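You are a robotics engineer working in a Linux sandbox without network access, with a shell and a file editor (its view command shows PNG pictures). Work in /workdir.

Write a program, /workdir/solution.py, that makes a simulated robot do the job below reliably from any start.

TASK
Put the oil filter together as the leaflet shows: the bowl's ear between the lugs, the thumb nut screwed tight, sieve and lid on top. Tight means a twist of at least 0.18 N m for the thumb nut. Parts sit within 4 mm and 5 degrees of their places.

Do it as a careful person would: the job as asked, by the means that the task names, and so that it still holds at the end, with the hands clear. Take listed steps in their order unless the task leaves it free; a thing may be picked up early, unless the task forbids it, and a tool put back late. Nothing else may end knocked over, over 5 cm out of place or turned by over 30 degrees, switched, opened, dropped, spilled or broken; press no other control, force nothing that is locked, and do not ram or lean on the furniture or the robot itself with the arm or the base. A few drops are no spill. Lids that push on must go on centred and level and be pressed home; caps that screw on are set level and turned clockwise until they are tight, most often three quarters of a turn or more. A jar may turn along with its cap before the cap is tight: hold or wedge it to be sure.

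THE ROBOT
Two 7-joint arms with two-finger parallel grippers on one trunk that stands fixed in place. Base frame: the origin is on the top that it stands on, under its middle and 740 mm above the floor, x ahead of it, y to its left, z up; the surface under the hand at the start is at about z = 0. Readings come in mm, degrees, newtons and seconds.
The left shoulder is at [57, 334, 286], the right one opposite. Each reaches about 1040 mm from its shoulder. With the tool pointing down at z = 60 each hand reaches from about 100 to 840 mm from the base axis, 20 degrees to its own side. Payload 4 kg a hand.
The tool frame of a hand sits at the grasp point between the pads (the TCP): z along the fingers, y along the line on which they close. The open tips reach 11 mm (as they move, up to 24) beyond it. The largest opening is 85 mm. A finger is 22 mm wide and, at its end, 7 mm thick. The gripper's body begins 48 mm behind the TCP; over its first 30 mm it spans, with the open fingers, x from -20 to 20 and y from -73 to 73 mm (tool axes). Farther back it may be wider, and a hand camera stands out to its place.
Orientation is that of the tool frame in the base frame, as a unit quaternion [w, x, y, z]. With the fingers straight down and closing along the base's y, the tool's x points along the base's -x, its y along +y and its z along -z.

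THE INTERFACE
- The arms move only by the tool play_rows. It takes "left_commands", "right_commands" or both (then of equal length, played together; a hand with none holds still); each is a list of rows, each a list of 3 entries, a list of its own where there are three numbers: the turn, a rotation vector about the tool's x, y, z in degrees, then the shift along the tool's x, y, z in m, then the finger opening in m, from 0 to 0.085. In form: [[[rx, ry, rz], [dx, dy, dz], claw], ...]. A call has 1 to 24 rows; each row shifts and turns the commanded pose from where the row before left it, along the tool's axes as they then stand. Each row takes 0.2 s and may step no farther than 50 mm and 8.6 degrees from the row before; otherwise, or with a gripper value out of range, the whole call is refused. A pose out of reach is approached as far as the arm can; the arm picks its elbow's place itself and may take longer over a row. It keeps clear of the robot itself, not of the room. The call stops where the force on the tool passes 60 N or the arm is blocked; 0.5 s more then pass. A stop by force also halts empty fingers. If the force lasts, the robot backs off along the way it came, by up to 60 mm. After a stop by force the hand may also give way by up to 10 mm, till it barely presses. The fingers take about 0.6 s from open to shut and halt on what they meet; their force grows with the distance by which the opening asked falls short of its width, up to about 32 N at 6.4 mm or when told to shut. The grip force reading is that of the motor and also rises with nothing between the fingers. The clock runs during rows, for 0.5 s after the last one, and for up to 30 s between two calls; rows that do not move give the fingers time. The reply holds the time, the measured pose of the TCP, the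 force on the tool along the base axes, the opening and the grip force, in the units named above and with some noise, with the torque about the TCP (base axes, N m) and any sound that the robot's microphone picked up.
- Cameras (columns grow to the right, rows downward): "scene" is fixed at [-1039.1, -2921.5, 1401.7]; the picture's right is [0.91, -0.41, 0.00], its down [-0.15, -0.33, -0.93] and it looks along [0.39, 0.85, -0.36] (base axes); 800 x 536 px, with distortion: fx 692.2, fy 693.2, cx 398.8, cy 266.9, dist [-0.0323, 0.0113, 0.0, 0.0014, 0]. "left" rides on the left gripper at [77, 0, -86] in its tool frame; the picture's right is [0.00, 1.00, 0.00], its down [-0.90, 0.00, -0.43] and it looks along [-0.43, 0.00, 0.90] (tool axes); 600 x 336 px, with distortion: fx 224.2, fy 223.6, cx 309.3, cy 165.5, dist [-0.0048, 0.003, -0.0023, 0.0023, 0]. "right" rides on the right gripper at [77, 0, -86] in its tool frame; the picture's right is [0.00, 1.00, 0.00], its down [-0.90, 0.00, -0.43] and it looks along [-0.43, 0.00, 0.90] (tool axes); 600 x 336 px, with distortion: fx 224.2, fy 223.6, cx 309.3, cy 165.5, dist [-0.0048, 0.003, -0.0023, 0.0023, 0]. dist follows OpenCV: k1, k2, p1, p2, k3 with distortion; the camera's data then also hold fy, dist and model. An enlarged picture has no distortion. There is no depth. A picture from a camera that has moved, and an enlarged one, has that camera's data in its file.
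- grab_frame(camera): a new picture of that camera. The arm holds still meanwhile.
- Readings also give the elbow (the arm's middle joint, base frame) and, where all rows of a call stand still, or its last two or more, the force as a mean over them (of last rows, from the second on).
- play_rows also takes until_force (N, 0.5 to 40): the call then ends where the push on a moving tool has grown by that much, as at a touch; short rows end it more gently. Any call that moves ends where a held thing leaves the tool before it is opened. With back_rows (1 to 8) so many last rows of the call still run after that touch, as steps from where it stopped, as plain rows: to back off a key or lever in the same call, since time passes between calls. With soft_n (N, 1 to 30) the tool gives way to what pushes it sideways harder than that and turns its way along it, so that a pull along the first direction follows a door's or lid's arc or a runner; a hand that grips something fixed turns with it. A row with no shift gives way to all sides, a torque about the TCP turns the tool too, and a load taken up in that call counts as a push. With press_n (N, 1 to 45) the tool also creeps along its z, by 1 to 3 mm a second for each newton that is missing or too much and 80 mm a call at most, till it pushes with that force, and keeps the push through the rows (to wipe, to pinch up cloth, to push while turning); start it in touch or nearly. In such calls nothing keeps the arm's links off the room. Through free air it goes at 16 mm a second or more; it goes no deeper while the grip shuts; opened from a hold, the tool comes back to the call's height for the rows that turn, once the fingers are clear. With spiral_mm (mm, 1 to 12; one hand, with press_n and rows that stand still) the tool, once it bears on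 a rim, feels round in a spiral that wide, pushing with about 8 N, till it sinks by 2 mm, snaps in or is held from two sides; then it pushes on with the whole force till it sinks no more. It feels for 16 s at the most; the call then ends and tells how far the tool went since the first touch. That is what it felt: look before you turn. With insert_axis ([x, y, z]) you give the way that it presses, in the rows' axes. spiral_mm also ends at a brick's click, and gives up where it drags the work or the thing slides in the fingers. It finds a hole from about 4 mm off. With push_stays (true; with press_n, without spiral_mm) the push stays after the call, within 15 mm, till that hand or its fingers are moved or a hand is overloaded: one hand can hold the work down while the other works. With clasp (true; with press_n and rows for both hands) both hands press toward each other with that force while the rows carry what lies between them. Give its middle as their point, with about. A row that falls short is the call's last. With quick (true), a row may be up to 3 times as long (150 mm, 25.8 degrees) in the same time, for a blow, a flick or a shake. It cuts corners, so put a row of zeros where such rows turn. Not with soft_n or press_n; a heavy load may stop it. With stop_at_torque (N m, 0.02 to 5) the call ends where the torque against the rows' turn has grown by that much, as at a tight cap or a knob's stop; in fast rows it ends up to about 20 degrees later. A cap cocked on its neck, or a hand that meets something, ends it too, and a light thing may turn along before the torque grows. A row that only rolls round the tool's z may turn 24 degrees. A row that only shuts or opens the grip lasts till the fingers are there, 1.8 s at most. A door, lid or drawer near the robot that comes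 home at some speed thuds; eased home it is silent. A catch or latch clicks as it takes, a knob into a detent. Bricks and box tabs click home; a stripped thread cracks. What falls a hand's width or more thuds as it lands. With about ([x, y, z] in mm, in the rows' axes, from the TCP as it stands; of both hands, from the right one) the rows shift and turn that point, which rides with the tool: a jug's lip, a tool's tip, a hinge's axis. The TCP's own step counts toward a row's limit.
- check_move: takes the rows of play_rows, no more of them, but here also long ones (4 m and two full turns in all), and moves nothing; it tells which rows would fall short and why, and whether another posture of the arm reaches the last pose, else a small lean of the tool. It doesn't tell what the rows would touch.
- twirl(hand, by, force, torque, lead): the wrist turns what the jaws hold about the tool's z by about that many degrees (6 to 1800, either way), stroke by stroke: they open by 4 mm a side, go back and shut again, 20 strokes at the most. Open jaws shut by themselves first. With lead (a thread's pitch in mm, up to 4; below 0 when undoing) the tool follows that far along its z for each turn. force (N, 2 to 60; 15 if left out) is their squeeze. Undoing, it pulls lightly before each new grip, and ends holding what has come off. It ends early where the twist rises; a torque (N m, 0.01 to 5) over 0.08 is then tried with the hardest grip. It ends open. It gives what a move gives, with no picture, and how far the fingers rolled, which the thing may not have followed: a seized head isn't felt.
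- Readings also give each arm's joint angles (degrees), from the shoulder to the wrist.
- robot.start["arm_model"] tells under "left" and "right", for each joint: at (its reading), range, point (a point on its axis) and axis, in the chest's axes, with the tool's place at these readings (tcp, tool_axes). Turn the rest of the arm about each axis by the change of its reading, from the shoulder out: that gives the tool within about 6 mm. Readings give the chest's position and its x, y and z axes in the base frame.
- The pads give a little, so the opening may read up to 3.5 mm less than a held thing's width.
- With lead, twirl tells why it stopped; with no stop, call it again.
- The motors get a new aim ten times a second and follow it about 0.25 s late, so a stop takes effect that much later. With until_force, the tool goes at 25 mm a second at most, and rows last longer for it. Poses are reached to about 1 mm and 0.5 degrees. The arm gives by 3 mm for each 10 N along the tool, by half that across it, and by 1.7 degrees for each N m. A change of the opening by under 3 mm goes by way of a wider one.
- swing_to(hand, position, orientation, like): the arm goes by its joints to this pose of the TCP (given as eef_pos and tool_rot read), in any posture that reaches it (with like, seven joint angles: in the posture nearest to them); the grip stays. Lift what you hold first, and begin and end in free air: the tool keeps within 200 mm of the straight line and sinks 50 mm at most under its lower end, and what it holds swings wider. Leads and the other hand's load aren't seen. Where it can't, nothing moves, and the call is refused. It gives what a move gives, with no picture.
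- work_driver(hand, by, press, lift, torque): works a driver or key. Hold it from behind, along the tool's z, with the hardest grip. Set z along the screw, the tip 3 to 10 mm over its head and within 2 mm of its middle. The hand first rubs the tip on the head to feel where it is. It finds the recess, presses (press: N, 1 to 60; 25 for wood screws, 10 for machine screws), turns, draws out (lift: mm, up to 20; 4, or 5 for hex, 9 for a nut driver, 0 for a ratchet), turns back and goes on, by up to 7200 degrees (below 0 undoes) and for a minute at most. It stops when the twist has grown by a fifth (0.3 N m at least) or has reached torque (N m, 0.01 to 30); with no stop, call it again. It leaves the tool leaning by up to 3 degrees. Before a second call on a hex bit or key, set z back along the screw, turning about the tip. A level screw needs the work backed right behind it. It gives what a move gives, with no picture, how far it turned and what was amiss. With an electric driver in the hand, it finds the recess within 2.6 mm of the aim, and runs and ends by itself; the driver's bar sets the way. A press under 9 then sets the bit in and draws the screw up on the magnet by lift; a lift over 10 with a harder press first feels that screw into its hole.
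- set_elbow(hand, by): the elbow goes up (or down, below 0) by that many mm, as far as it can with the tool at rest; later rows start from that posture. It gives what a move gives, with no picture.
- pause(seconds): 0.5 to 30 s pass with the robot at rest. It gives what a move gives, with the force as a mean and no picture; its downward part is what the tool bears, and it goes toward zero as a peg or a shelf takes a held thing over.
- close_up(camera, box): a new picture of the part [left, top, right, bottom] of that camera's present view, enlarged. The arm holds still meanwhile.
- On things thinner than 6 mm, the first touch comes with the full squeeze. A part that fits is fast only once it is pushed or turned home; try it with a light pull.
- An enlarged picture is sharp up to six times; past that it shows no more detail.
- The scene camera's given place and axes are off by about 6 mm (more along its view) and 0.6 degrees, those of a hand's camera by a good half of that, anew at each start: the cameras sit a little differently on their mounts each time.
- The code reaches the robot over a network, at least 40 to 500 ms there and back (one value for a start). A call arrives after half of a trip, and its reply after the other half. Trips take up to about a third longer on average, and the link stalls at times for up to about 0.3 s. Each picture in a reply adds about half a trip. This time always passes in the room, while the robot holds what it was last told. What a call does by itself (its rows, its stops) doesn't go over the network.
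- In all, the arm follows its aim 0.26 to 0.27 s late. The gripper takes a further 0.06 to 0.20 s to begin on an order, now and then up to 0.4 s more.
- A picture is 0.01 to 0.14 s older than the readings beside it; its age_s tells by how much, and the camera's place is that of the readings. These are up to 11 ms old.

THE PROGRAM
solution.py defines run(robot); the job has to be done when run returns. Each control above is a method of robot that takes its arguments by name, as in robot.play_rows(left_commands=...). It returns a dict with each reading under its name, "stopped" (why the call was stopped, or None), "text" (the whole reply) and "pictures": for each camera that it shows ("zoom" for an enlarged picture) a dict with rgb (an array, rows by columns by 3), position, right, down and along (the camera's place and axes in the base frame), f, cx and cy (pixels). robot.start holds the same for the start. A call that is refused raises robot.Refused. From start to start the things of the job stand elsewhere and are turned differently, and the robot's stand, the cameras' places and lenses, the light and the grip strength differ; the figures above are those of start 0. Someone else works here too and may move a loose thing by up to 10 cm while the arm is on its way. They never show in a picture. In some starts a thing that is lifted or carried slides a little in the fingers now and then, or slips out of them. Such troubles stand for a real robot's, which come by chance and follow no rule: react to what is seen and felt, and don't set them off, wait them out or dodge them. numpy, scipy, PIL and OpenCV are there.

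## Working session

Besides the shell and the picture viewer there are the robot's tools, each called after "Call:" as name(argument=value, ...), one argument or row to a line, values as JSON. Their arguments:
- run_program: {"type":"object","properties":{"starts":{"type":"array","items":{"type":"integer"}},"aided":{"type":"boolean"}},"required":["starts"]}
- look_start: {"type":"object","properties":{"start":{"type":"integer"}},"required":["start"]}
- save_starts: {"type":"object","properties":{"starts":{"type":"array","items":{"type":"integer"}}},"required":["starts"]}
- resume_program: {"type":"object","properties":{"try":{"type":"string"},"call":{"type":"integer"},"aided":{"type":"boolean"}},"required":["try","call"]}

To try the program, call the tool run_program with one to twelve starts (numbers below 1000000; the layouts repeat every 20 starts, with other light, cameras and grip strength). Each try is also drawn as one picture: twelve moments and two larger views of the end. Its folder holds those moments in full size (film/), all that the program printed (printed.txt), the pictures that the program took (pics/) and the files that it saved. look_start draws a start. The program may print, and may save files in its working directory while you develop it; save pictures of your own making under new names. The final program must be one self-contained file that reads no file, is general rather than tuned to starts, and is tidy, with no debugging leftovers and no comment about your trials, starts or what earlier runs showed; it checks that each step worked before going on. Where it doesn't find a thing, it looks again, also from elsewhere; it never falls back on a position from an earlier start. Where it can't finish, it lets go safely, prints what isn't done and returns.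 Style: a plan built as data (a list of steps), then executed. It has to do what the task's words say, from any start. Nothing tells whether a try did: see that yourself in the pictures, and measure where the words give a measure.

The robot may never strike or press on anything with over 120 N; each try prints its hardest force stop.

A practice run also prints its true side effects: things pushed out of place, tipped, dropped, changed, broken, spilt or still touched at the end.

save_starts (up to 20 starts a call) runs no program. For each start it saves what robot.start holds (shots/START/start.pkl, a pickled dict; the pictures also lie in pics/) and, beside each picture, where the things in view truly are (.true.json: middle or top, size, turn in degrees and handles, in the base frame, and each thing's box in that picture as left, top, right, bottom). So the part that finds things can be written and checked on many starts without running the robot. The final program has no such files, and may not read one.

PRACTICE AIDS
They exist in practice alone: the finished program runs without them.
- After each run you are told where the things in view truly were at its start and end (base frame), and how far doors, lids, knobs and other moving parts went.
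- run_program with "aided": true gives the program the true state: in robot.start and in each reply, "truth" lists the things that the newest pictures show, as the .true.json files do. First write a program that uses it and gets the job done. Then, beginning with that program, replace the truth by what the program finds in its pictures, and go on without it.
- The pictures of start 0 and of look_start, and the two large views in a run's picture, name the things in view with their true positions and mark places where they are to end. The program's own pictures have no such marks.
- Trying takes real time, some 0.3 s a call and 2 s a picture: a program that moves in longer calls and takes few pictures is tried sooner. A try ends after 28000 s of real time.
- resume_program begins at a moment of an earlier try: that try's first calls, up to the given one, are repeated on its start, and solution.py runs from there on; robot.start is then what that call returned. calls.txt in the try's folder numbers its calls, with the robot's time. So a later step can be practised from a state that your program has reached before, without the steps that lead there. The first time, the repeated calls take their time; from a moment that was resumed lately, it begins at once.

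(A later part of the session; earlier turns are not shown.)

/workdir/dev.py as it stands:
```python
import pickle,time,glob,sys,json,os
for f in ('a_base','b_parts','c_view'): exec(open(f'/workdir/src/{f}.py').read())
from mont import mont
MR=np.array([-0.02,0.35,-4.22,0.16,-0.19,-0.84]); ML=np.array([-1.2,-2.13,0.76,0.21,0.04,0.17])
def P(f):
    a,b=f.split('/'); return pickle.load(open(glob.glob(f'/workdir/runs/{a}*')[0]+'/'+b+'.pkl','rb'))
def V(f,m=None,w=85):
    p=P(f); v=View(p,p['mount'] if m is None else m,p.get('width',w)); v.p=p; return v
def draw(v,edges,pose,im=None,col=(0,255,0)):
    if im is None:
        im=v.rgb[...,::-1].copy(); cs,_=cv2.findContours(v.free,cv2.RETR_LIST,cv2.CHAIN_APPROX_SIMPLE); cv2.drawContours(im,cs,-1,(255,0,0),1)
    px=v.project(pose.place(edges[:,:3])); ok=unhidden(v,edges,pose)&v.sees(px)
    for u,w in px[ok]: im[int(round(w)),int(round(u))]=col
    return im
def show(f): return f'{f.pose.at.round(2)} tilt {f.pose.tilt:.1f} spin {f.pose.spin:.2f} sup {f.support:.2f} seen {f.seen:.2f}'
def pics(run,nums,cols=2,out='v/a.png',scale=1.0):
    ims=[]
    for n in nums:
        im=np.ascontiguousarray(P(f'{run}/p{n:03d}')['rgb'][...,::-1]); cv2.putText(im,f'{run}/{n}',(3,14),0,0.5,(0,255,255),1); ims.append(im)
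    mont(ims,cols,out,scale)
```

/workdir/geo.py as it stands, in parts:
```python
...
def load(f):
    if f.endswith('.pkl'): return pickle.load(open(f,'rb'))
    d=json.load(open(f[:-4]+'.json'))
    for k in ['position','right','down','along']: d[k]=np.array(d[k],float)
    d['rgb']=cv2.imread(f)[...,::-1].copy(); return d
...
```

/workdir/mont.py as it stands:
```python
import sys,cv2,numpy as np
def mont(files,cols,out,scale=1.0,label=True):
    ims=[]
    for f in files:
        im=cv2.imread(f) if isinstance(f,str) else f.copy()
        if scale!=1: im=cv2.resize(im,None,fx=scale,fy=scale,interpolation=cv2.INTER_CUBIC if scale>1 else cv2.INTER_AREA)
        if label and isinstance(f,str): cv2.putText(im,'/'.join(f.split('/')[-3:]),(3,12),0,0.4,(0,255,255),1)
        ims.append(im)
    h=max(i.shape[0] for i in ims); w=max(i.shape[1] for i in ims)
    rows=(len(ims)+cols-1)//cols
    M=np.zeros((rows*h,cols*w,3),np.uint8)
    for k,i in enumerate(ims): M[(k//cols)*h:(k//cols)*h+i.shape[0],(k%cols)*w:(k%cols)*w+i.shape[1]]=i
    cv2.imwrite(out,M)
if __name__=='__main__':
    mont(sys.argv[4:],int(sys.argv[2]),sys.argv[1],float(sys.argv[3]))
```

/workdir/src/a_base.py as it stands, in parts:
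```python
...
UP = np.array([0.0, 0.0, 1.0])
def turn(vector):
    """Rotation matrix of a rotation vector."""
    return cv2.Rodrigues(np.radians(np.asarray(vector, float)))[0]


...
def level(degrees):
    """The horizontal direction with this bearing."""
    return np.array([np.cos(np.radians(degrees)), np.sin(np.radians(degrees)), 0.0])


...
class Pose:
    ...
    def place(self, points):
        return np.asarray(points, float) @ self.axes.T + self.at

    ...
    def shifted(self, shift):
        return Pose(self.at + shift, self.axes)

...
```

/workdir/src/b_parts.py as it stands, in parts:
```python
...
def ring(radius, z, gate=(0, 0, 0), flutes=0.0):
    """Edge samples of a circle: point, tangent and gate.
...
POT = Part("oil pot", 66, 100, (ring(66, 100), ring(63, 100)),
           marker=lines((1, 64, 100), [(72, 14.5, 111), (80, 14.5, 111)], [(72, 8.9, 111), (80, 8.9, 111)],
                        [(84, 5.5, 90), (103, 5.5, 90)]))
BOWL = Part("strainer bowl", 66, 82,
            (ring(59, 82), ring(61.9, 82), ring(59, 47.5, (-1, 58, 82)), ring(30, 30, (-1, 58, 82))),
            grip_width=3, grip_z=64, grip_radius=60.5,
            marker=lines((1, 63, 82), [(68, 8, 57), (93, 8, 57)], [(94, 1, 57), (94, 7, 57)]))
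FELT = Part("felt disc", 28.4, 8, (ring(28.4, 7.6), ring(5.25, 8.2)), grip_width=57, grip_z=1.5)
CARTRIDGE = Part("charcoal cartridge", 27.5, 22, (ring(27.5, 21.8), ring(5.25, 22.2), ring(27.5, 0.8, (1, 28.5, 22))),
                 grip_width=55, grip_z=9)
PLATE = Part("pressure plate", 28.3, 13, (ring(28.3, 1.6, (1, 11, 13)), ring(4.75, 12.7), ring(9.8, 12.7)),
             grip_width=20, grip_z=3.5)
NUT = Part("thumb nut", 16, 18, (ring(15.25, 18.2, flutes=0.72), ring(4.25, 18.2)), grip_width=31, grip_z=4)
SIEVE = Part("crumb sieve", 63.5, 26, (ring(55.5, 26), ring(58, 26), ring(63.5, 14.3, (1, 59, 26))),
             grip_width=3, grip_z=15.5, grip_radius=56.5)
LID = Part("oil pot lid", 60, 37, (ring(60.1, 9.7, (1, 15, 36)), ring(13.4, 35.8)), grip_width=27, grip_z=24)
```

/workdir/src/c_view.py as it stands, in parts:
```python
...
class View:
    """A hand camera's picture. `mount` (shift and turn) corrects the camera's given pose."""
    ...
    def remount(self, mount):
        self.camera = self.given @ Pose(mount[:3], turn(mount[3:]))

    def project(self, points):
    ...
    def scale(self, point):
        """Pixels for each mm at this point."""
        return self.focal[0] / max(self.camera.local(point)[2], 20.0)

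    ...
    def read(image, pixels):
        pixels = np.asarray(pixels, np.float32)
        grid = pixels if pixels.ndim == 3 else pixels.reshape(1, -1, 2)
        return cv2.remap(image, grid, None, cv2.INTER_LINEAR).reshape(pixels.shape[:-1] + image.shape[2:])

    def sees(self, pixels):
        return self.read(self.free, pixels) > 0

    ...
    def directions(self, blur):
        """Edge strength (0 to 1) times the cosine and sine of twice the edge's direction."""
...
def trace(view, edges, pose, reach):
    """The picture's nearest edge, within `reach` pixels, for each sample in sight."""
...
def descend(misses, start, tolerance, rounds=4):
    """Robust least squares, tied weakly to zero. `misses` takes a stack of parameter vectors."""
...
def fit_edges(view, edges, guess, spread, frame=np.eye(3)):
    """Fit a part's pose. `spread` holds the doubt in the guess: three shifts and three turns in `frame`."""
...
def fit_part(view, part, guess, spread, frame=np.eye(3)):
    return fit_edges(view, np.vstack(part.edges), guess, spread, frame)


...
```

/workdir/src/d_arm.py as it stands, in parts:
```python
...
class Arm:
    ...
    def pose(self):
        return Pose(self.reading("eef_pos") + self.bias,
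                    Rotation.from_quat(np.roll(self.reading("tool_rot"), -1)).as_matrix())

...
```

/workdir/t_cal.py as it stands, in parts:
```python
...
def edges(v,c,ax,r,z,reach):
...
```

```bash
cd /workdir; python3 - <<'E'
s=open('src/c_view.py').read()
s=s.rstrip('\n')+'''


def fit_mount(sightings, rim):
    """The camera's mount that best explains one ring, seen in several (view, pose) pairs, and the worst view's miss."""
    doubt = np.array([4, 4, 4, 0.5, 0.5, 0.5, 10, 10, 10, 3, 3, 0.003])
    middle = np.mean([pose.at for _, pose in sightings], 0)
    traces = [(view, *trace(view, rim, pose, 2.0)) for view, pose in sightings]

    def misses_by_view(change):
        mount, shift, tilt, growth = np.split(change * doubt, [6, 9, 11])
        points = Pose(middle + shift, turn([*tilt, 0])).place(rim[:, :3] * (1 + growth))
        for view, found, normal, _, hit in traces:
            view.remount(mount)
            yield ((view.project(points) - found) * normal).sum(1)[hit]

    change = np.zeros(len(doubt))
    for tolerance in (3.0, 1.0, 0.4):
        change = descend(lambda changes: np.array([np.concatenate(list(misses_by_view(c))) for c in changes]),
                         change, tolerance, rounds=6)
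    return (change * doubt)[:6], max(np.median(np.abs(miss)) for miss in misses_by_view(change))


'''
open('src/c_view.py','w').write(s)
E
cat > t_c.py <<'E'
exec(open('dev.py').read())
np.set_printoptions(suppress=True,precision=2,linewidth=170)
M={}
for d in sorted(glob.glob('runs/015_*')):
    idx,T=pickle.load(open(d+'/idx.pkl','rb')); r=d.split('/')[1]; g=Pose(np.array(T['oil pot lid']['centre'])*[1,1,0]+[0,0,8])
    for side in ('left','right'):
        vs=[V(f'{r}/p{n:03d}') for n in idx[side]]
        s=[(v,fit_part(v,LID,g,[8,8,6,1,1,0]).pose) for v in vs]; t=time.time()
        m,res=fit_mount(s,LID.edges[0]); t=time.time()-t; M[r,side]=m
        ps=[fit_edges(v,LID.edges[0],g,[2,2,2,0,0,0]).pose.at for v in vs[:3]]
        print(r[-2:],side[0],m,round(res,2),np.mean(ps,0)-g.at,np.std(ps,0),round(t,2))
pickle.dump(M,open('mounts.pkl','wb'))
E
python3 t_c.py
```

```text
21 l [ 0.18  0.75 -1.62 -0.31  0.36 -0.21] 0.15 [ 0.72 -0.79 -1.37] [0.17 0.17 0.33] 0.42
21 r [-0.75 -0.49 -6.72  0.12 -0.03 -0.42] 0.44 [ 0.31 -0.96 -1.73] [0.02 0.29 0.14] 0.42
22 l [-1.17  1.94 -1.13  0.37 -0.07  0.08] 0.18 [-0.37 -0.34 -1.13] [0.22 0.15 0.31] 0.37
22 r [ 1.1   3.6   3.89  0.4  -0.17  0.12] 0.31 [-0.69 -0.09 -0.67] [0.01 0.21 0.09] 0.34
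24 l [ 1.52  1.75  4.9   0.27 -0.05  0.26] 0.3 [-0.87  0.13 -1.57] [0.24 0.02 0.08] 0.36
24 r [ 1.19 -1.04  3.02  0.09  0.43 -0.12] 0.25 [-0.98  0.55 -1.16] [0.11 0.23 0.08] 0.37
25 l [ 1.48 -1.38 -9.71 -0.03 -0.04 -0.05] 0.15 [-0.81 -0.02 -1.33] [0.05 0.04 0.21] 0.44
25 r [ 0.69 -3.07 -1.49 -0.35 -0.07 -0.05] 0.21 [-0.94  0.54 -0.03] [0.05 0.13 0.35] 0.33
26 l [-0.93  2.76 -2.26  0.21 -0.2  -0.18] 0.4 [-0.27  0.99 -0.98] [0.07 0.12 0.15] 0.36
26 r [  1.17  -5.58 -10.03  -0.52   0.09  -0.42] 0.37 [-0.1   1.03 -0.25] [0.13 0.22 0.14] 0.36
28 l [ 0.77 -3.6  -5.23  0.01  0.22  0.05] 0.36 [ 0.26  0.52 -1.31] [0.28 0.06 0.12] 0.33
28 r [-0.67 -1.08  5.48 -0.18 -0.54  0.15] 0.59 [ 0.54  0.17 -1.38] [0.23 0.28 0.12] 0.36
29 l [ 2.29  2.84  1.68  0.5   0.03 -0.  ] 0.47 [ 0.64  0.64 -2.04] [0.1  0.22 0.36] 0.26
29 r [-4.56 -0.64  1.33 -0.23 -0.01 -0.32] 0.16 [ 1.05  0.89 -1.52] [0.05 0.27 0.2 ] 0.26
31 l [ 0.86 -0.21  4.11  0.37  0.07 -0.17] 0.24 [ 0.83  0.24 -1.6 ] [0.16 0.28 0.29] 0.37
31 r [ 0.4   6.88  2.46  0.   -0.13 -0.11] 0.18 [ 0.58 -0.42 -0.83] [0.09 0.06 0.16] 0.34
32 l [ 0.1  -1.53 -1.21  0.3   0.08  0.01] 0.35 [ 0.95  0.38 -1.1 ] [0.13 0.11 0.36] 0.37
32 r [ 0.78 -0.28  3.99 -0.23 -0.01  0.23] 0.4 [ 1.12  0.17 -1.19] [0.03 0.33 0.08] 0.36
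34 l [-0.13  3.13  3.87  0.6  -0.13  0.1 ] 0.18 [ 0.48  0.02 -2.17] [0.24 0.28 0.35] 0.38
34 r [ 1.69 -1.81  1.1   0.02  0.02  0.04] 0.35 [ 0.02 -0.32 -0.52] [0.17 0.24 0.13] 0.38
37 l [-2.09  3.3   2.34  0.29 -0.43  0.  ] 0.18 [-0.5   0.67 -2.32] [0.23 0.21 0.31] 0.38
37 r [ 0.56 -1.84  3.41  0.23  0.16 -0.22] 0.36 [-0.31  1.04 -0.67] [0.05 0.3  0.1 ] 0.4
38 l [ 2.54  1.51  0.27  0.45  0.41 -0.18] 0.31 [ 0.47  0.1  -0.86] [0.08 0.1  0.13] 0.35
38 r [ 1.13 -2.32 -5.7  -0.8   0.19 -0.38] 0.19 [ 0.18 -0.12 -0.54] [0.04 0.22 0.23] 0.35
```

```bash
cd /workdir; sed -i 's/ring(60.1, 9.7, (1, 15, 36))/ring(60.0, 9.0, (1, 15, 36))/' src/b_parts.py; cat >> dev.py <<'E'
np.set_printoptions(suppress=True,precision=2,linewidth=170)
PARTS={p.name:p for p in (POT,BOWL,FELT,CARTRIDGE,PLATE,NUT,SIEVE,LID)}
def true_pose(t):
    p=PARTS[t['name']]; c=np.array(t['centre'],float); y=t['yaw']
    if p is POT: c=c-12.2*level(y)-UP*56
    elif p is BOWL: c=c-13.5*level(y)-UP*41
    else: c=c-UP*p.height/2
    return Pose(c,turn([0,0,y]))
def dataset():
    M=pickle.load(open('/workdir/mounts.pkl','rb'))
    for d in sorted(glob.glob('/workdir/runs/015_*')):
        idx,T=pickle.load(open(d+'/idx.pkl','rb')); r=d.split('/')[-1]
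        def get(n,cal=True,r=r):
            p=P(f'{r}/p{n:03d}'); return V(f'{r}/p{n:03d}',M[r,p['side']] if cal else np.zeros(6))
        yield r,idx,T,get
E
cat > t_e.py <<'E'
exec(open('dev.py').read())
for name in sys.argv[1:]:
  part=globals()[name]; ims=[]; print(name)
  for r,idx,T,get in dataset():
    if part.name not in idx: continue
    v=get(idx[part.name]); t=T[part.name]; g=true_pose(t)
    tl=8 if part.radius<40 else 2
    f=fit_part(v,part,g.shifted([3,-3,2]),[5,5,5,tl,tl,0]); c=f.pose.place([0,0,part.height/2])-g.place([0,0,part.height/2])
    print(' ',r[-2:],c,f'tilt {f.pose.tilt:.1f}/{t["tilt"]} sup {f.support:.2f} seen {f.seen:.2f} scale {v.scale(g.at):.1f}')
    im=draw(v,np.vstack(part.edges),f.pose); u=int(np.clip(v.project(g.at)[0],168,432)); ims.append(im[:,u-168:u+168])
  mont(ims,4,f'v/{name}.png',1.3)
E
python3 t_e.py FELT CARTRIDGE PLATE NUT SIEVE BOWL POT
```

```text
FELT
  21 [ 1.54 -1.15 -1.42] tilt 10.7/11 sup 0.98 seen 1.00 scale 2.3
  22 [-0.07 -0.43 -0.45] tilt 11.7/12 sup 0.98 seen 1.00 scale 2.3
  24 [-0.98  0.33 -1.59] tilt 0.2/0 sup 0.98 seen 1.00 scale 2.4
  25 [-2.1  -0.12 -0.05] tilt 2.5/0 sup 0.97 seen 1.00 scale 2.5
  26 [-0.47  1.07 -0.41] tilt 1.0/0 sup 0.99 seen 1.00 scale 2.4
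  28 [ 1.12 -0.97 -6.1 ] tilt 0.8/16 sup 0.62 seen 0.59 scale 2.2
  29 [ 0.68  1.04 -1.08] tilt 0.3/0 sup 0.97 seen 1.00 scale 2.2
  31 [1.39 0.01 0.69] tilt 14.1/14 sup 0.99 seen 1.00 scale 2.4
  32 [1.62 0.24 0.75] tilt 15.2/15 sup 0.99 seen 0.94 scale 2.5
  34 [ 0.16 -0.7   0.21] tilt 0.3/0 sup 0.96 seen 1.00 scale 2.6
  37 [-0.19  0.56  0.57] tilt 0.1/0 sup 0.99 seen 1.00 scale 2.4
  38 [-0.56 -0.37 -0.33] tilt 0.6/0 sup 0.99 seen 1.00 scale 2.1
CARTRIDGE
  21 [ 1.68 -2.22 -4.47] tilt 2.1/0 sup 0.86 seen 0.75 scale 2.4
  22 [-1.03 -0.41 -2.07] tilt 0.2/0 sup 0.93 seen 0.77 scale 2.5
  24 [-0.95 -0.89 -2.43] tilt 0.2/0 sup 0.93 seen 0.78 scale 2.5
  25 [-1.94  0.22 -1.18] tilt 0.1/0 sup 0.87 seen 0.75 scale 2.5
  26 [-2.72  2.13 -1.59] tilt 0.6/0 sup 0.95 seen 0.81 scale 2.1
  28 [-0.87  0.76 -4.33] tilt 1.5/0 sup 0.91 seen 0.75 scale 2.6
  29 [ 1.36  0.69 -1.87] tilt 0.3/0 sup 0.81 seen 0.71 scale 2.5
  31 [ 0.61  0.56 -1.11] tilt 0.4/0 sup 0.96 seen 0.80 scale 2.6
  32 [-0.81 -0.11 -3.64] tilt 0.2/0 sup 0.93 seen 0.81 scale 2.1
  34 [-1.94  0.1  -2.46] tilt 0.4/0 sup 0.95 seen 0.81 scale 2.2
  37 [-1.05  0.69 -2.3 ] tilt 0.3/0 sup 0.97 seen 0.78 scale 2.5
  38 [-0.67 -0.63 -1.07] tilt 16.5/17 sup 0.93 seen 0.83 scale 2.3
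PLATE
  21 [ 2.14 -0.46  3.76] tilt 0.6/0 sup 0.98 seen 1.00 scale 2.6
  22 [-2.95  0.2   5.98] tilt 0.6/0 sup 0.92 seen 1.00 scale 2.5
  24 [ 0.16  0.29 -4.12] tilt 9.0/9 sup 0.98 seen 1.00 scale 2.5
  25 [-2.77 -1.44 -2.23] tilt 1.6/0 sup 0.90 seen 0.96 scale 2.4
  26 [0.24 1.15 7.59] tilt 13.1/13 sup 0.88 seen 1.00 scale 2.4
  28 [1.46 1.34 4.08] tilt 0.6/0 sup 0.97 seen 1.00 scale 2.6
  29 [ 8.88 -6.62 12.54] tilt 0.8/0 sup 0.94 seen 0.52 scale 2.2
  31 [-1.17 -0.01 -5.42] tilt 0.3/0 sup 0.99 seen 1.00 scale 2.4
  32 [ 1.59 -1.88 -4.32] tilt 0.1/0 sup 0.98 seen 1.00 scale 2.5
  34 [-0.38  0.05  3.99] tilt 13.3/13 sup 0.79 seen 1.00 scale 2.5
  37 [-3.1   0.05  4.54] tilt 0.7/0 sup 0.92 seen 1.00 scale 2.5
  38 [ 0.33 -0.71 -1.84] tilt 1.1/0 sup 0.93 seen 1.00 scale 2.4
NUT
  21 [ 1.09 -1.87 -3.2 ] tilt 9.0/0 sup 0.45 seen 1.00 scale 2.5
  22 [-4.13 -0.91  6.39] tilt 13.2/0 sup 0.38 seen 1.00 scale 2.5
  24 [  0.53   2.14 -13.05] tilt 6.4/0 sup 0.47 seen 1.00 scale 2.5
  25 [-3.23 -2.87 -8.77] tilt 16.7/0 sup 0.50 seen 1.00 scale 2.5
  26 [  0.22   3.41 -13.48] tilt 6.7/0 sup 0.47 seen 1.00 scale 2.4
  28 [ -0.82   0.31 -14.02] tilt 8.5/0 sup 0.49 seen 1.00 scale 2.5
  29 [ -1.31   2.39 -15.44] tilt 6.9/0 sup 0.54 seen 1.00 scale 2.5
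  31 [2.43 1.53 3.4 ] tilt 15.3/0 sup 0.53 seen 1.00 scale 2.5
  32 [ 3.05  0.12 -9.59] tilt 8.9/0 sup 0.53 seen 1.00 scale 2.5
  34 [-0.39 -0.2  -8.71] tilt 8.4/0 sup 0.49 seen 1.00 scale 2.5
  37 [-1.29  1.43 -9.24] tilt 9.1/0 sup 0.47 seen 1.00 scale 2.5
  38 [-0.57  3.42  8.22] tilt 16.4/0 sup 0.51 seen 1.00 scale 2.5
SIEVE
  21 [ 1.65  0.16 -4.82] tilt 0.5/0 sup 0.73 seen 0.93 scale 1.8
  22 [ 0.01  0.44 -3.73] tilt 0.3/0 sup 0.75 seen 0.93 scale 1.8
  24 [-0.61  2.01 -4.3 ] tilt 0.3/0 sup 0.72 seen 0.92 scale 1.9
  25 [-0.78  0.03 -2.06] tilt 2.6/0 sup 0.59 seen 1.00 scale 1.8
  26 [-0.44  2.21 -3.54] tilt 0.3/0 sup 0.77 seen 0.88 scale 1.8
  28 [-0.31  0.58 -1.77] tilt 1.3/0 sup 0.66 seen 0.73 scale 1.8
  29 [ 0.99  0.24 -4.15] tilt 1.6/0 sup 0.66 seen 0.76 scale 1.8
  31 [ 1.39  0.28 -5.12] tilt 5.5/0 sup 0.56 seen 1.00 scale 1.9
  32 [ 1.87  0.77 -3.77] tilt 2.5/0 sup 0.65 seen 1.00 scale 1.9
  34 [ 2.1  -0.04 -3.69] tilt 2.5/0 sup 0.68 seen 1.00 scale 1.9
  37 [ 0.48  0.64 -5.46] tilt 0.2/0 sup 0.69 seen 0.93 scale 1.8
  38 [ 0.47 -0.71 -3.04] tilt 4.3/0 sup 0.61 seen 1.00 scale 1.9
BOWL
  21 [ 1.18 -0.65 -0.84] tilt 0.4/0 sup 0.90 seen 0.88 scale 1.4
  22 [ 0.31 -0.2  -0.42] tilt 0.3/0 sup 0.93 seen 0.87 scale 1.4
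  24 [-0.37  0.34 -0.6 ] tilt 0.3/0 sup 0.89 seen 0.87 scale 1.4
  25 [-1.15  0.62  0.13] tilt 0.1/0 sup 0.90 seen 0.87 scale 1.4
  26 [-0.86  1.5   0.54] tilt 0.1/0 sup 0.90 seen 0.87 scale 1.4
  28 [-0.1   0.49 -0.09] tilt 0.1/0 sup 0.86 seen 0.86 scale 1.5
  29 [ 1.5   0.55 -2.03] tilt 0.6/0 sup 0.90 seen 0.82 scale 1.5
  31 [ 0.94  0.34 -1.25] tilt 0.5/0 sup 0.78 seen 0.89 scale 1.5
  32 [ 1.51 -0.3  -0.61] tilt 0.3/0 sup 0.87 seen 0.89 scale 1.4
  34 [ 1.85 -0.33 -1.62] tilt 0.5/0 sup 0.90 seen 0.89 scale 1.4
  37 [ 0.18  0.44 -1.54] tilt 0.5/0 sup 0.87 seen 0.87 scale 1.4
  38 [0.91 0.14 0.21] tilt 0.2/0 sup 0.86 seen 0.89 scale 1.5
POT
  21 [ 2.42 -1.    0.81] tilt 0.6/0 sup 0.73 seen 0.76 scale 1.1
  22 [ 0.45 -0.46 -0.85] tilt 0.5/0 sup 0.71 seen 1.00 scale 1.1
  24 [-1.78  0.75 -0.16] tilt 0.6/0 sup 0.78 seen 0.74 scale 1.1
  25 [-1.35 -2.67 -2.94] tilt 0.7/0 sup 0.70 seen 0.54 scale 1.0
  26 [-0.7   1.47 -0.69] tilt 0.4/0 sup 0.71 seen 1.00 scale 1.1
  28 [ 2.36  0.9  -0.07] tilt 0.9/0 sup 0.60 seen 0.91 scale 1.1
  29 [ 3.45  1.39 -0.94] tilt 1.6/0 sup 0.63 seen 1.00 scale 1.1
  31 [ 0.73  0.63 -3.19] tilt 1.1/0 sup 0.72 seen 0.75 scale 1.1
  32 [ 3.65  0.96 -0.38] tilt 1.3/0 sup 0.58 seen 1.00 scale 1.0
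  34 [ 1.65 -0.53 -0.42] tilt 0.9/0 sup 0.73 seen 1.00 scale 1.0
  37 [-0.44  0.82 -1.05] tilt 0.5/0 sup 0.76 seen 0.79 scale 1.1
  38 [-0.22  1.07  2.25] tilt 0.1/0 sup 0.56 seen 0.77 scale 1.0
```

View /workdir/v/NUT.png

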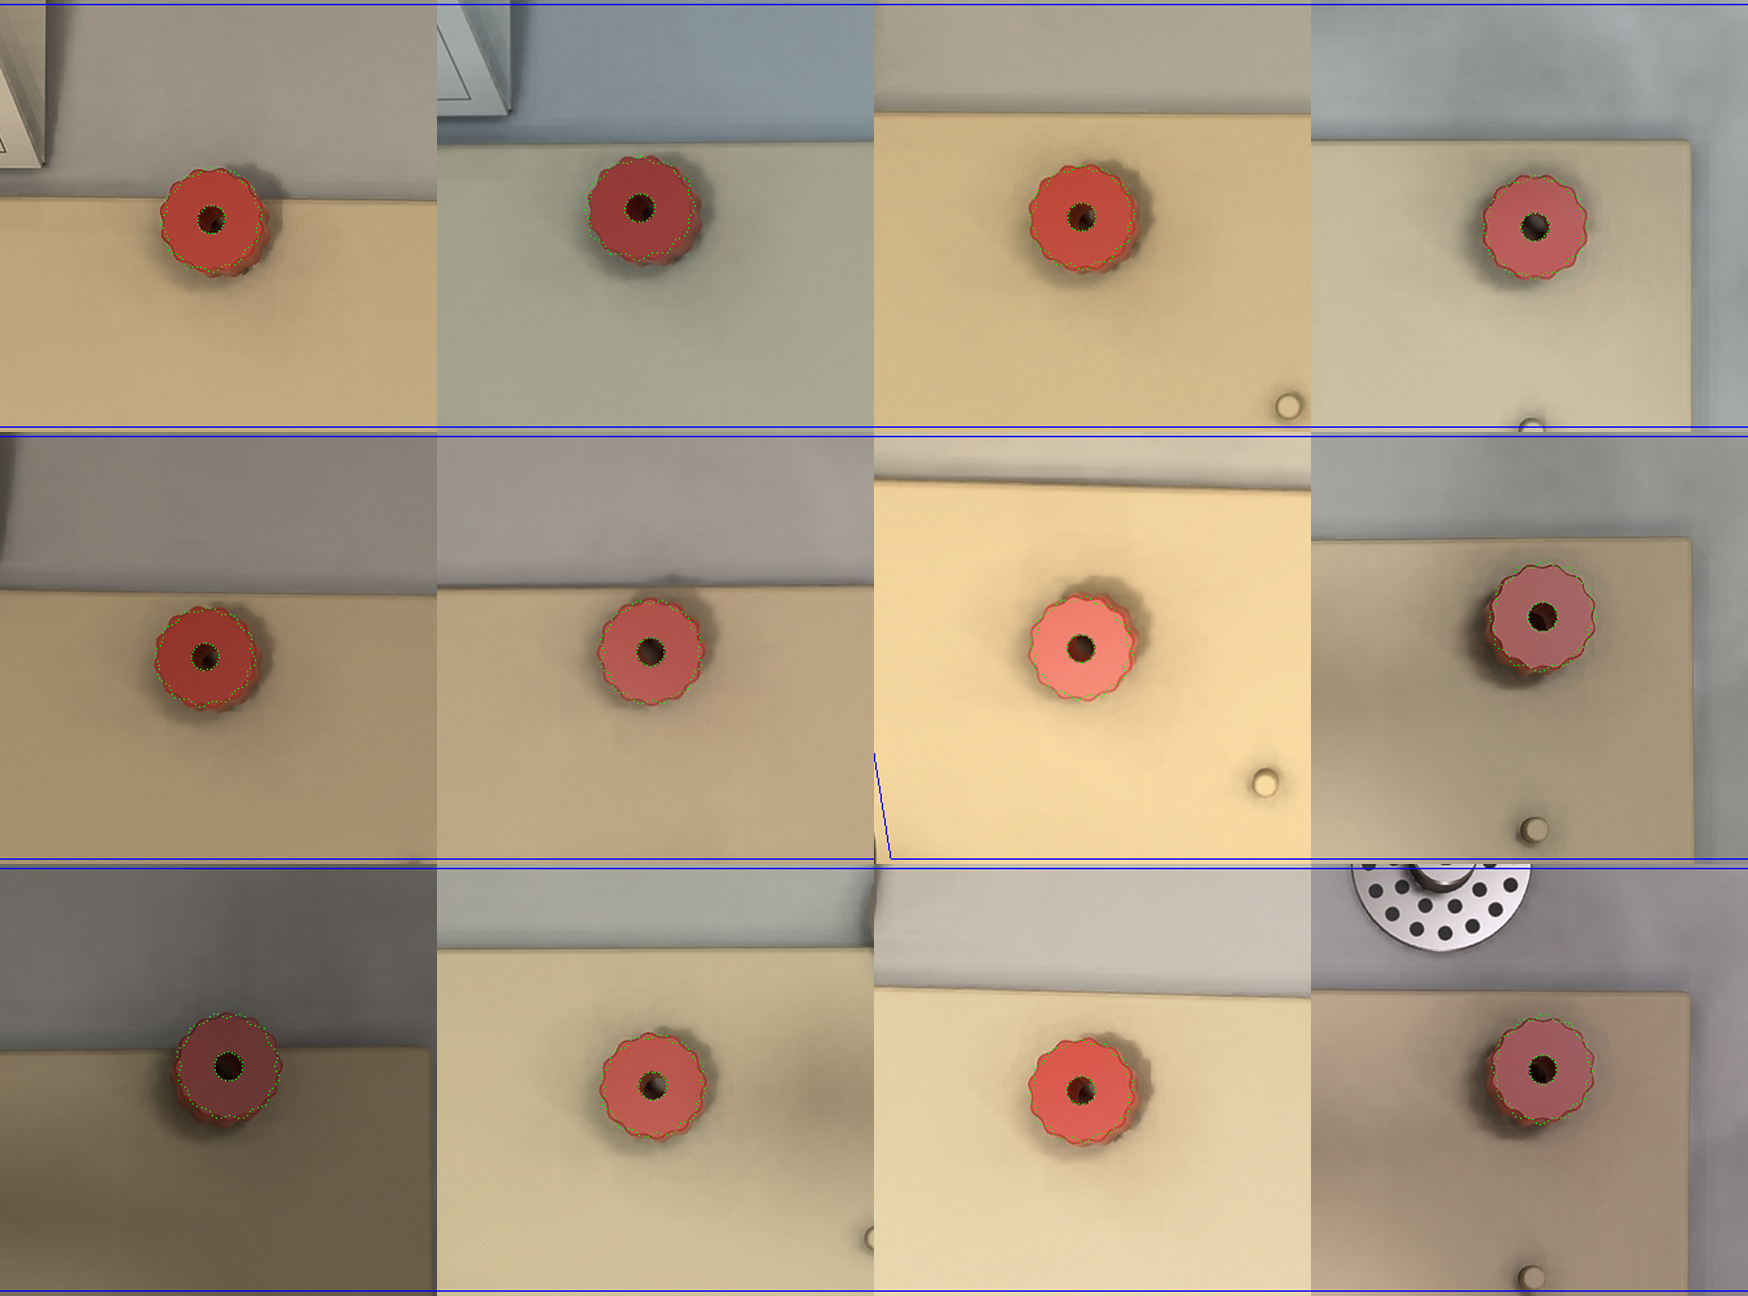

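View /workdir/v/PLATE.png

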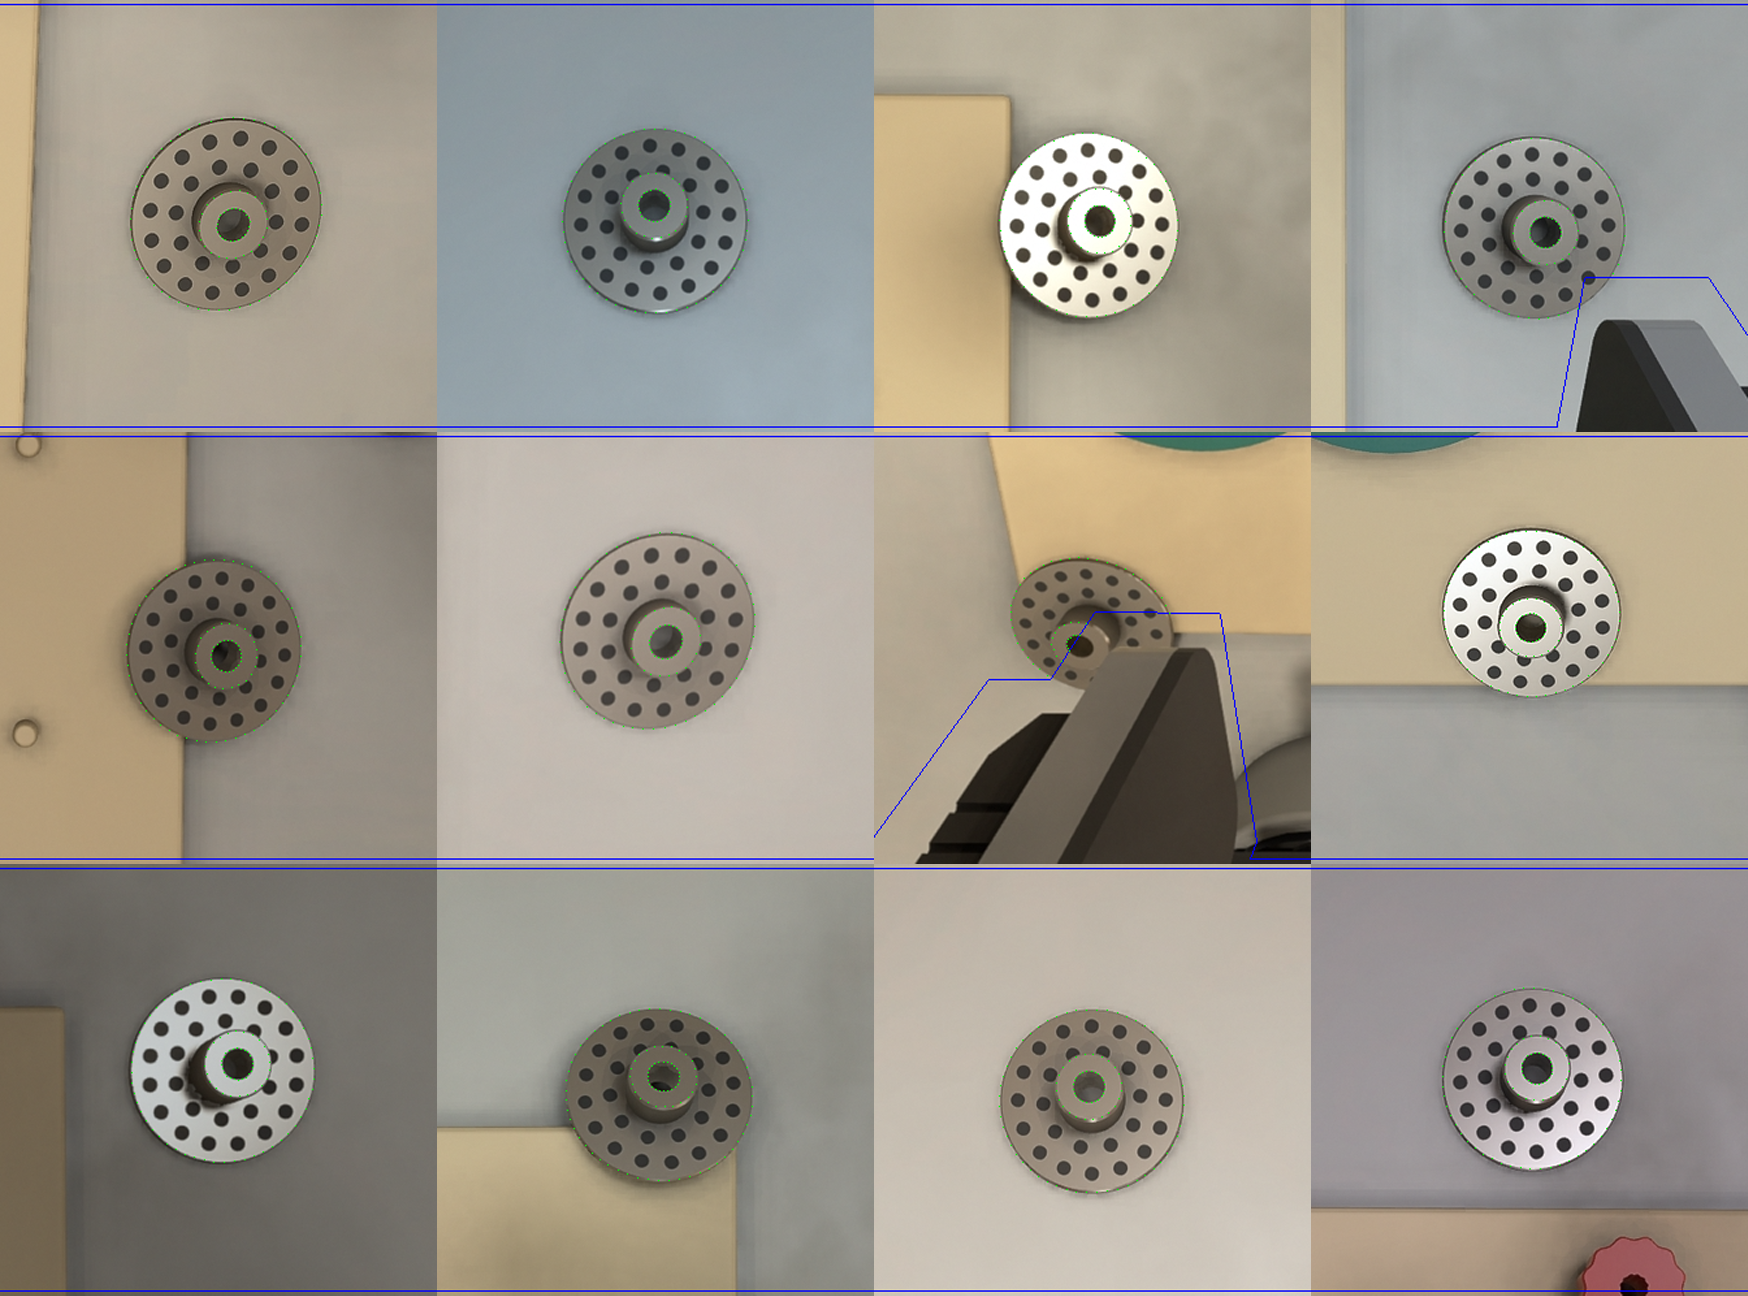

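View /workdir/v/SIEVE.png

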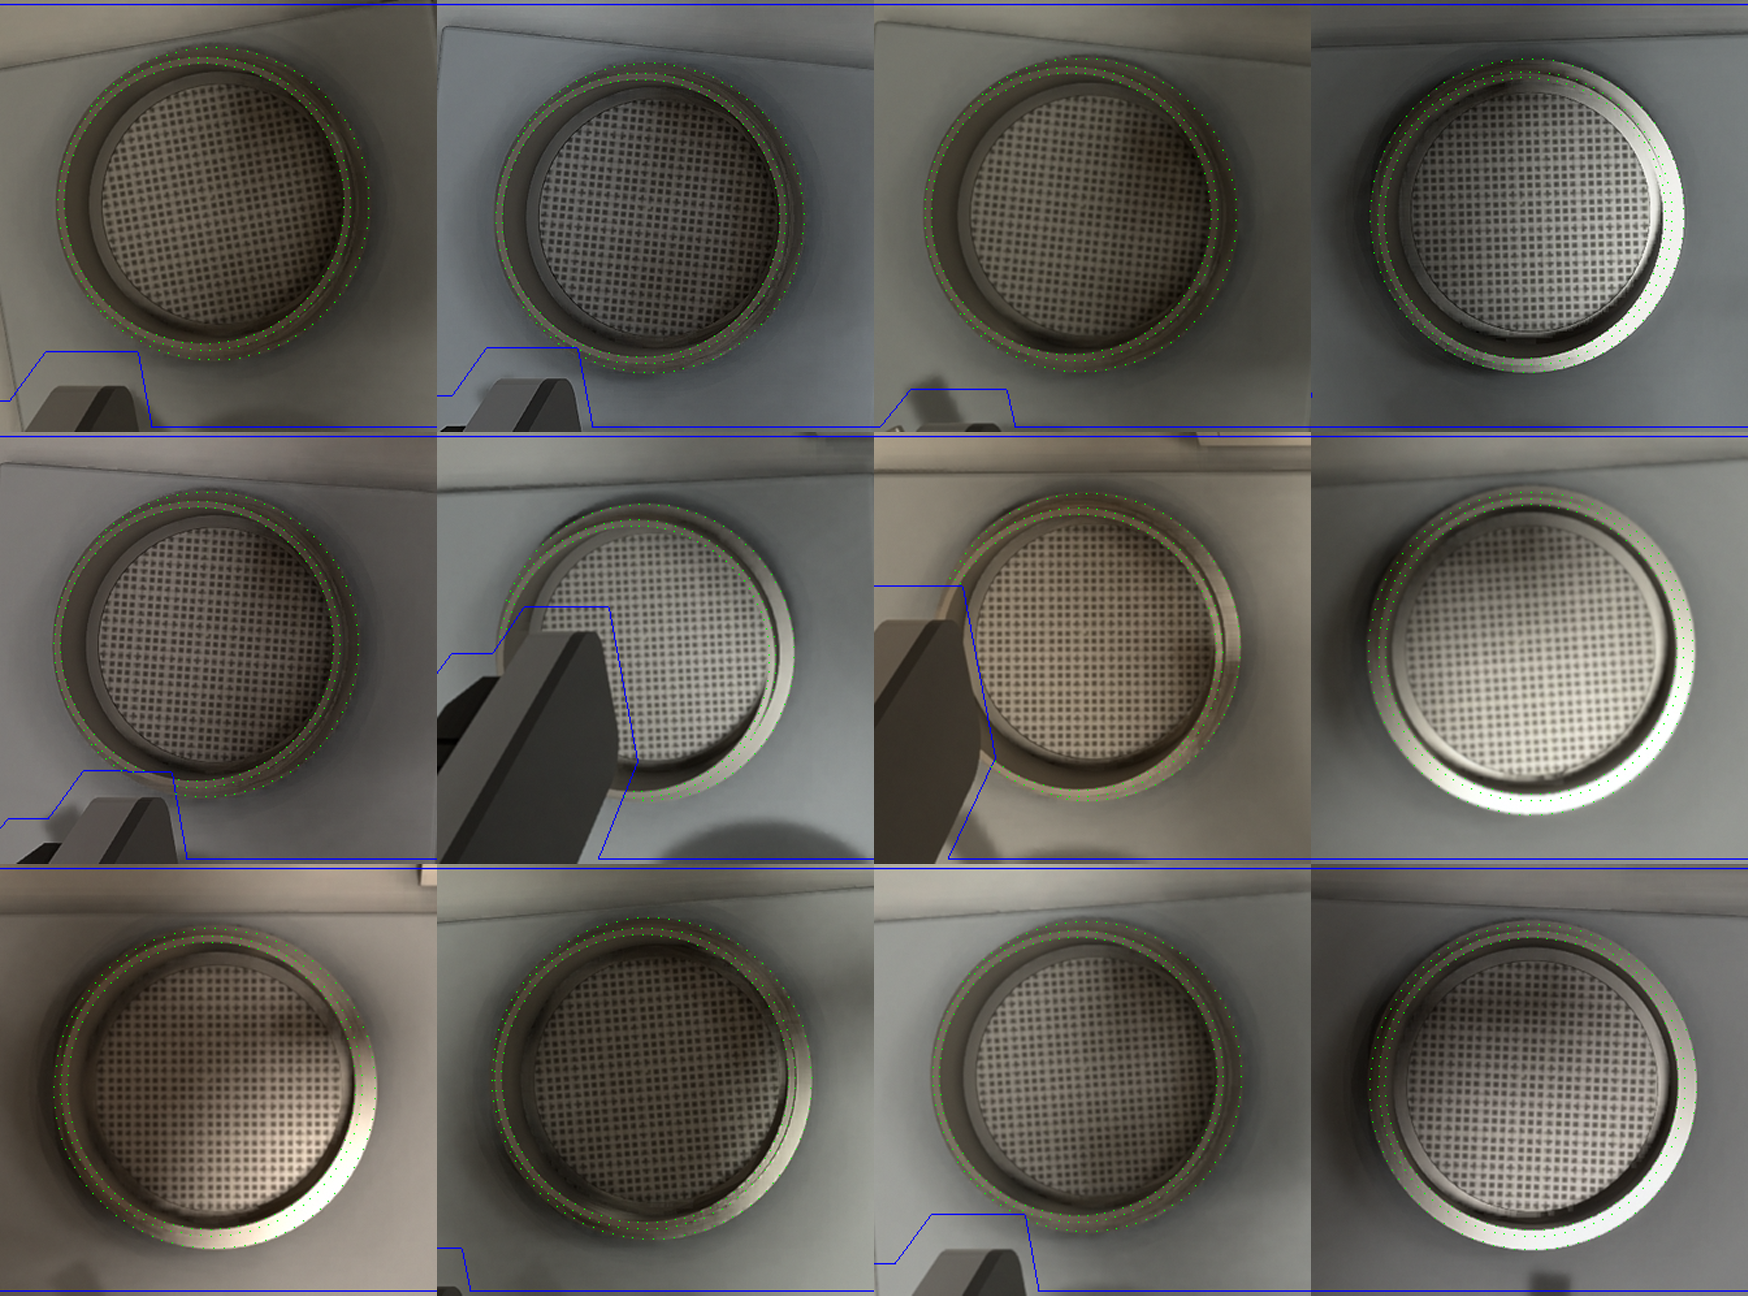

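```bash
cd /workdir; cat > t_rz2.py <<'E'
exec(open('dev.py').read())
def rz(pairs,rs,zs,out):
    S=np.zeros((len(zs),len(rs)))
    a=np.linspace(0,2*np.pi,120,endpoint=False)
    for v,pose in pairs:
        for i,z in enumerate(zs):
            e=np.stack([np.stack([r*np.cos(a),r*np.sin(a),0*a+z,-np.sin(a),np.cos(a),0*a],1) for r in rs])
            px=v.project(pose.place(e[...,:3])); al=v.project(pose.place(e[...,:3]+e[...,3:]))-px; dx,dy=al[...,0],al[...,1]
            f=v.read(v.directions(0.5),px); S[i]+=((f[...,0]*(dy*dy-dx*dx)-f[...,1]*2*dx*dy)/(dx*dx+dy*dy)).mean(1)
    S/=len(pairs); mx=cv2.dilate(S,np.ones((7,7)))
    pk=sorted([(round(S[i,j],2),round(rs[j],2),round(zs[i],2)) for i,j in zip(*np.nonzero((S==mx)&(S>0.15)))],reverse=True)
    print([tuple(map(float,p)) for p in pk[:16]])
    cv2.imwrite(out,cv2.resize(cv2.applyColorMap(np.uint8(np.clip(S[::-1]/S.max(),0,1)*255),cv2.COLORMAP_JET),None,fx=5,fy=5))
if __name__=='__main__':
    pairs=[]
    for r,idx,T,get in dataset():
        v=get(idx[SIEVE.name]); g=true_pose(T[SIEVE.name])
        f=fit_edges(v,np.vstack([ring(55,26),ring(57.5,26),ring(63.2,14.3,(1,59,26))]),g,[3,3,0,0,0,0]); print(show(f)); pairs.append((v,f.pose))
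    rz(pairs,np.arange(44,68,0.15),np.arange(-3,32,0.3),'v/a.png')
    # plate holes
    for r,idx,T,get in dataset():
        v=get(idx[PLATE.name]); t=T[PLATE.name]; g=true_pose(t)
        if t['tilt']: continue
        g=Pose([*g.at[:2],t['foot_top_z'][0]],g.axes)
        f=fit_part(v,PLATE,g,[3,3,0,0,0,0])
        xs=np.arange(-30,30.01,0.1); G=np.stack([*np.meshgrid(xs,xs),np.full((601,601),2.0)],-1)
        L=v.read(v.smooth,v.project(f.pose.place(G)))[...,0]; bh=cv2.morphologyEx(L,cv2.MORPH_BLACKHAT,np.ones((71,71),np.uint8))
        m=(bh>0.5*np.percentile(bh,97)).astype(np.uint8); n,lab,st,c=cv2.connectedComponentsWithStats(m)
        c=(c-300)*0.1; ok=(st[:,4]>900)&(st[:,4]<2500); rr=np.hypot(*c.T); o=ok&(rr>19)&(rr<26); i=ok&(rr>12)&(rr<18)
        an=np.degrees(np.arctan2(c[:,1],c[:,0]))
        print(r[-2:],o.sum(),rr[o].mean().round(2),np.sqrt(st[o,4].mean()/np.pi).round(1)/10,i.sum(),rr[i].mean().round(2),np.sort(an[o])[:3],np.sort(an[i])[:4])
E
python3 t_rz2.py 2>&1 | grep -v Warn
```

```text
[433.52 502.57   8.  ] tilt 0.0 spin -80.00 sup 0.73 seen 0.92
[425.02 500.37   8.  ] tilt 0.0 spin -96.00 sup 0.90 seen 0.92
[441.2  514.57   8.  ] tilt 0.0 spin -96.00 sup 0.77 seen 0.91
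[378.29 427.1    8.  ] tilt 0.0 spin -88.00 sup 0.65 seen 1.00
[430.56 516.08   8.  ] tilt 0.0 spin -94.00 sup 0.85 seen 0.87
[341.94 515.31   8.  ] tilt 0.0 spin -88.00 sup 0.77 seen 0.73
[352.65 488.75   8.  ] tilt 0.0 spin -90.00 sup 0.59 seen 0.75
[436.49 372.27   8.  ] tilt 0.0 spin -86.00 sup 0.42 seen 1.00
[451.9  426.33   8.  ] tilt 0.0 spin -90.00 sup 0.71 seen 1.00
[441.96 461.28   8.  ] tilt 0.0 spin -86.00 sup 0.70 seen 1.00
[429.37 503.86   8.  ] tilt 0.0 spin -86.00 sup 0.67 seen 0.92
[443.67 380.43   8.  ] tilt 0.0 spin -92.00 sup 0.59 seen 1.00
[(0.61, 54.65, 26.7), (0.49, 63.35, 15.0), (0.41, 57.5, 25.8), (0.36, 55.1, 1.8), (0.28, 56.15, 18.0), (0.24, 65.3, 1.8), (0.24, 55.7, 31.8), (0.24, 53.15, 14.7), (0.23, 50.0, 0.6), (0.22, 62.45, 7.5), (0.22, 59.0, 16.2), (0.21, 57.95, 18.3), (0.21, 56.75, 2.4), (0.21, 52.1, 9.6), (0.19, 60.95, 31.2), (0.18, 58.4, 31.5)]
21 16 22.9 2.18 9 15.04 [-179.69 -156.97 -134.68] [-179.51 -107.71  -71.73  -36.06]
22 16 22.97 2.13 9 15.1 [-179.66 -156.88 -134.47] [-179.4  -143.26 -107.37  -71.33]
25 16 23.06 2.17 8 15.23 [-179.91 -157.46 -135.3 ] [-179.87 -144.37 -108.73  -72.62]
28 16 22.92 2.12 10 15.03 [-157.68 -135.34 -112.98] [-144.53 -108.43  -71.89  -35.85]
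29 12 22.93 2.1 6 15.03 [-89.89 -67.06 -44.61] [-107.47  -71.9   -35.43    0.72]
31 16 22.94 2.2 10 15.13 [-179.52 -156.89 -134.57] [-179.39 -143.52 -107.69  -71.81]
32 16 22.95 2.21 9 15.19 [-179.81 -157.19 -134.8 ] [-179.92 -143.98 -107.53  -71.94]
37 16 22.94 2.15 10 15.12 [-180.   -157.22 -134.83] [-179.81 -143.69 -107.83  -71.7 ]
38 16 22.96 2.18 10 15.07 [-179.08 -156.5  -134.3 ] [-178.9  -143.11 -107.58  -72.01]
```

View /workdir/v/a.png

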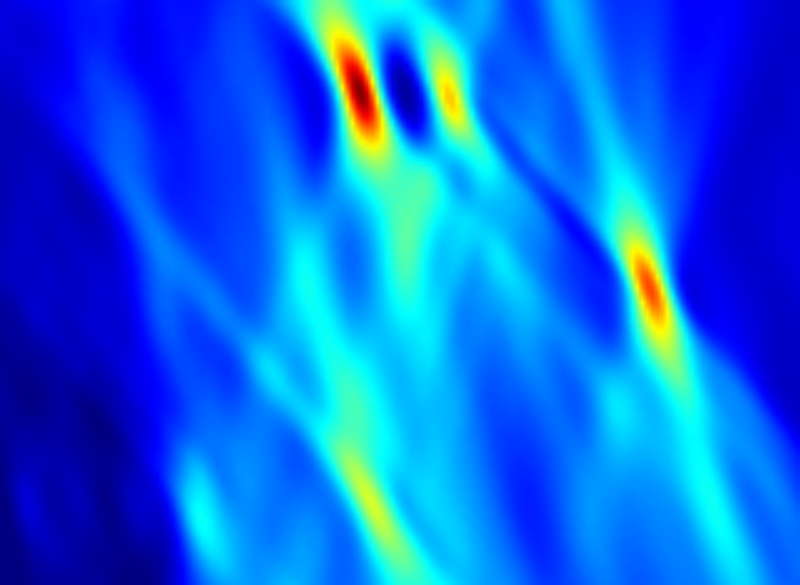

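```bash
cd /workdir; ls shots shots/0 shots/0/pics | head -50; cat > t_lf.py <<'E'
exec(open('dev.py').read())
ims=[]
for s in range(20):
    st=pickle.load(open(f'shots/{s}/start.pkl','rb'))
    tj=json.load(open(glob.glob(f'shots/{s}/pics/*scene*.true.json')[0])); tj=tj if isinstance(tj,list) else tj.get('things',tj)
    t=[a for a in tj if 'leaflet' in a['name']][0]; c=t['centre']
    u,w=np.meshgrid(np.arange(220,-220,-1.),np.arange(335,-10,-1.))
    G=np.stack([c[0]-96+w*np.sin(np.radians(35.9)),c[1]+u,w*np.cos(np.radians(35.9))],-1)
    best=None
    for cam in ('left','right'):
        v=View(st['pictures'][cam],np.zeros(6),85); px=v.project(G); q=v.sees(px)[:250].mean()
        if best is None or q>best[0]: best=(q,v.read(v.rgb,px)[...,::-1].copy())
    ims.append(best[1])
mont(ims,5,'v/a.png',0.9)
E
python3 t_lf.py
```

```text
shots:
0
1
10
11
12
13
14
15
16
17
18
19
2
3
4
5
6
7
8
9

shots/0:
pics
start.pkl

shots/0/pics:
000_left.json
000_left.png
000_left.true.json
000_right.json
000_right.png
000_right.true.json
000_scene.json
000_scene.png
000_scene.true.json
```

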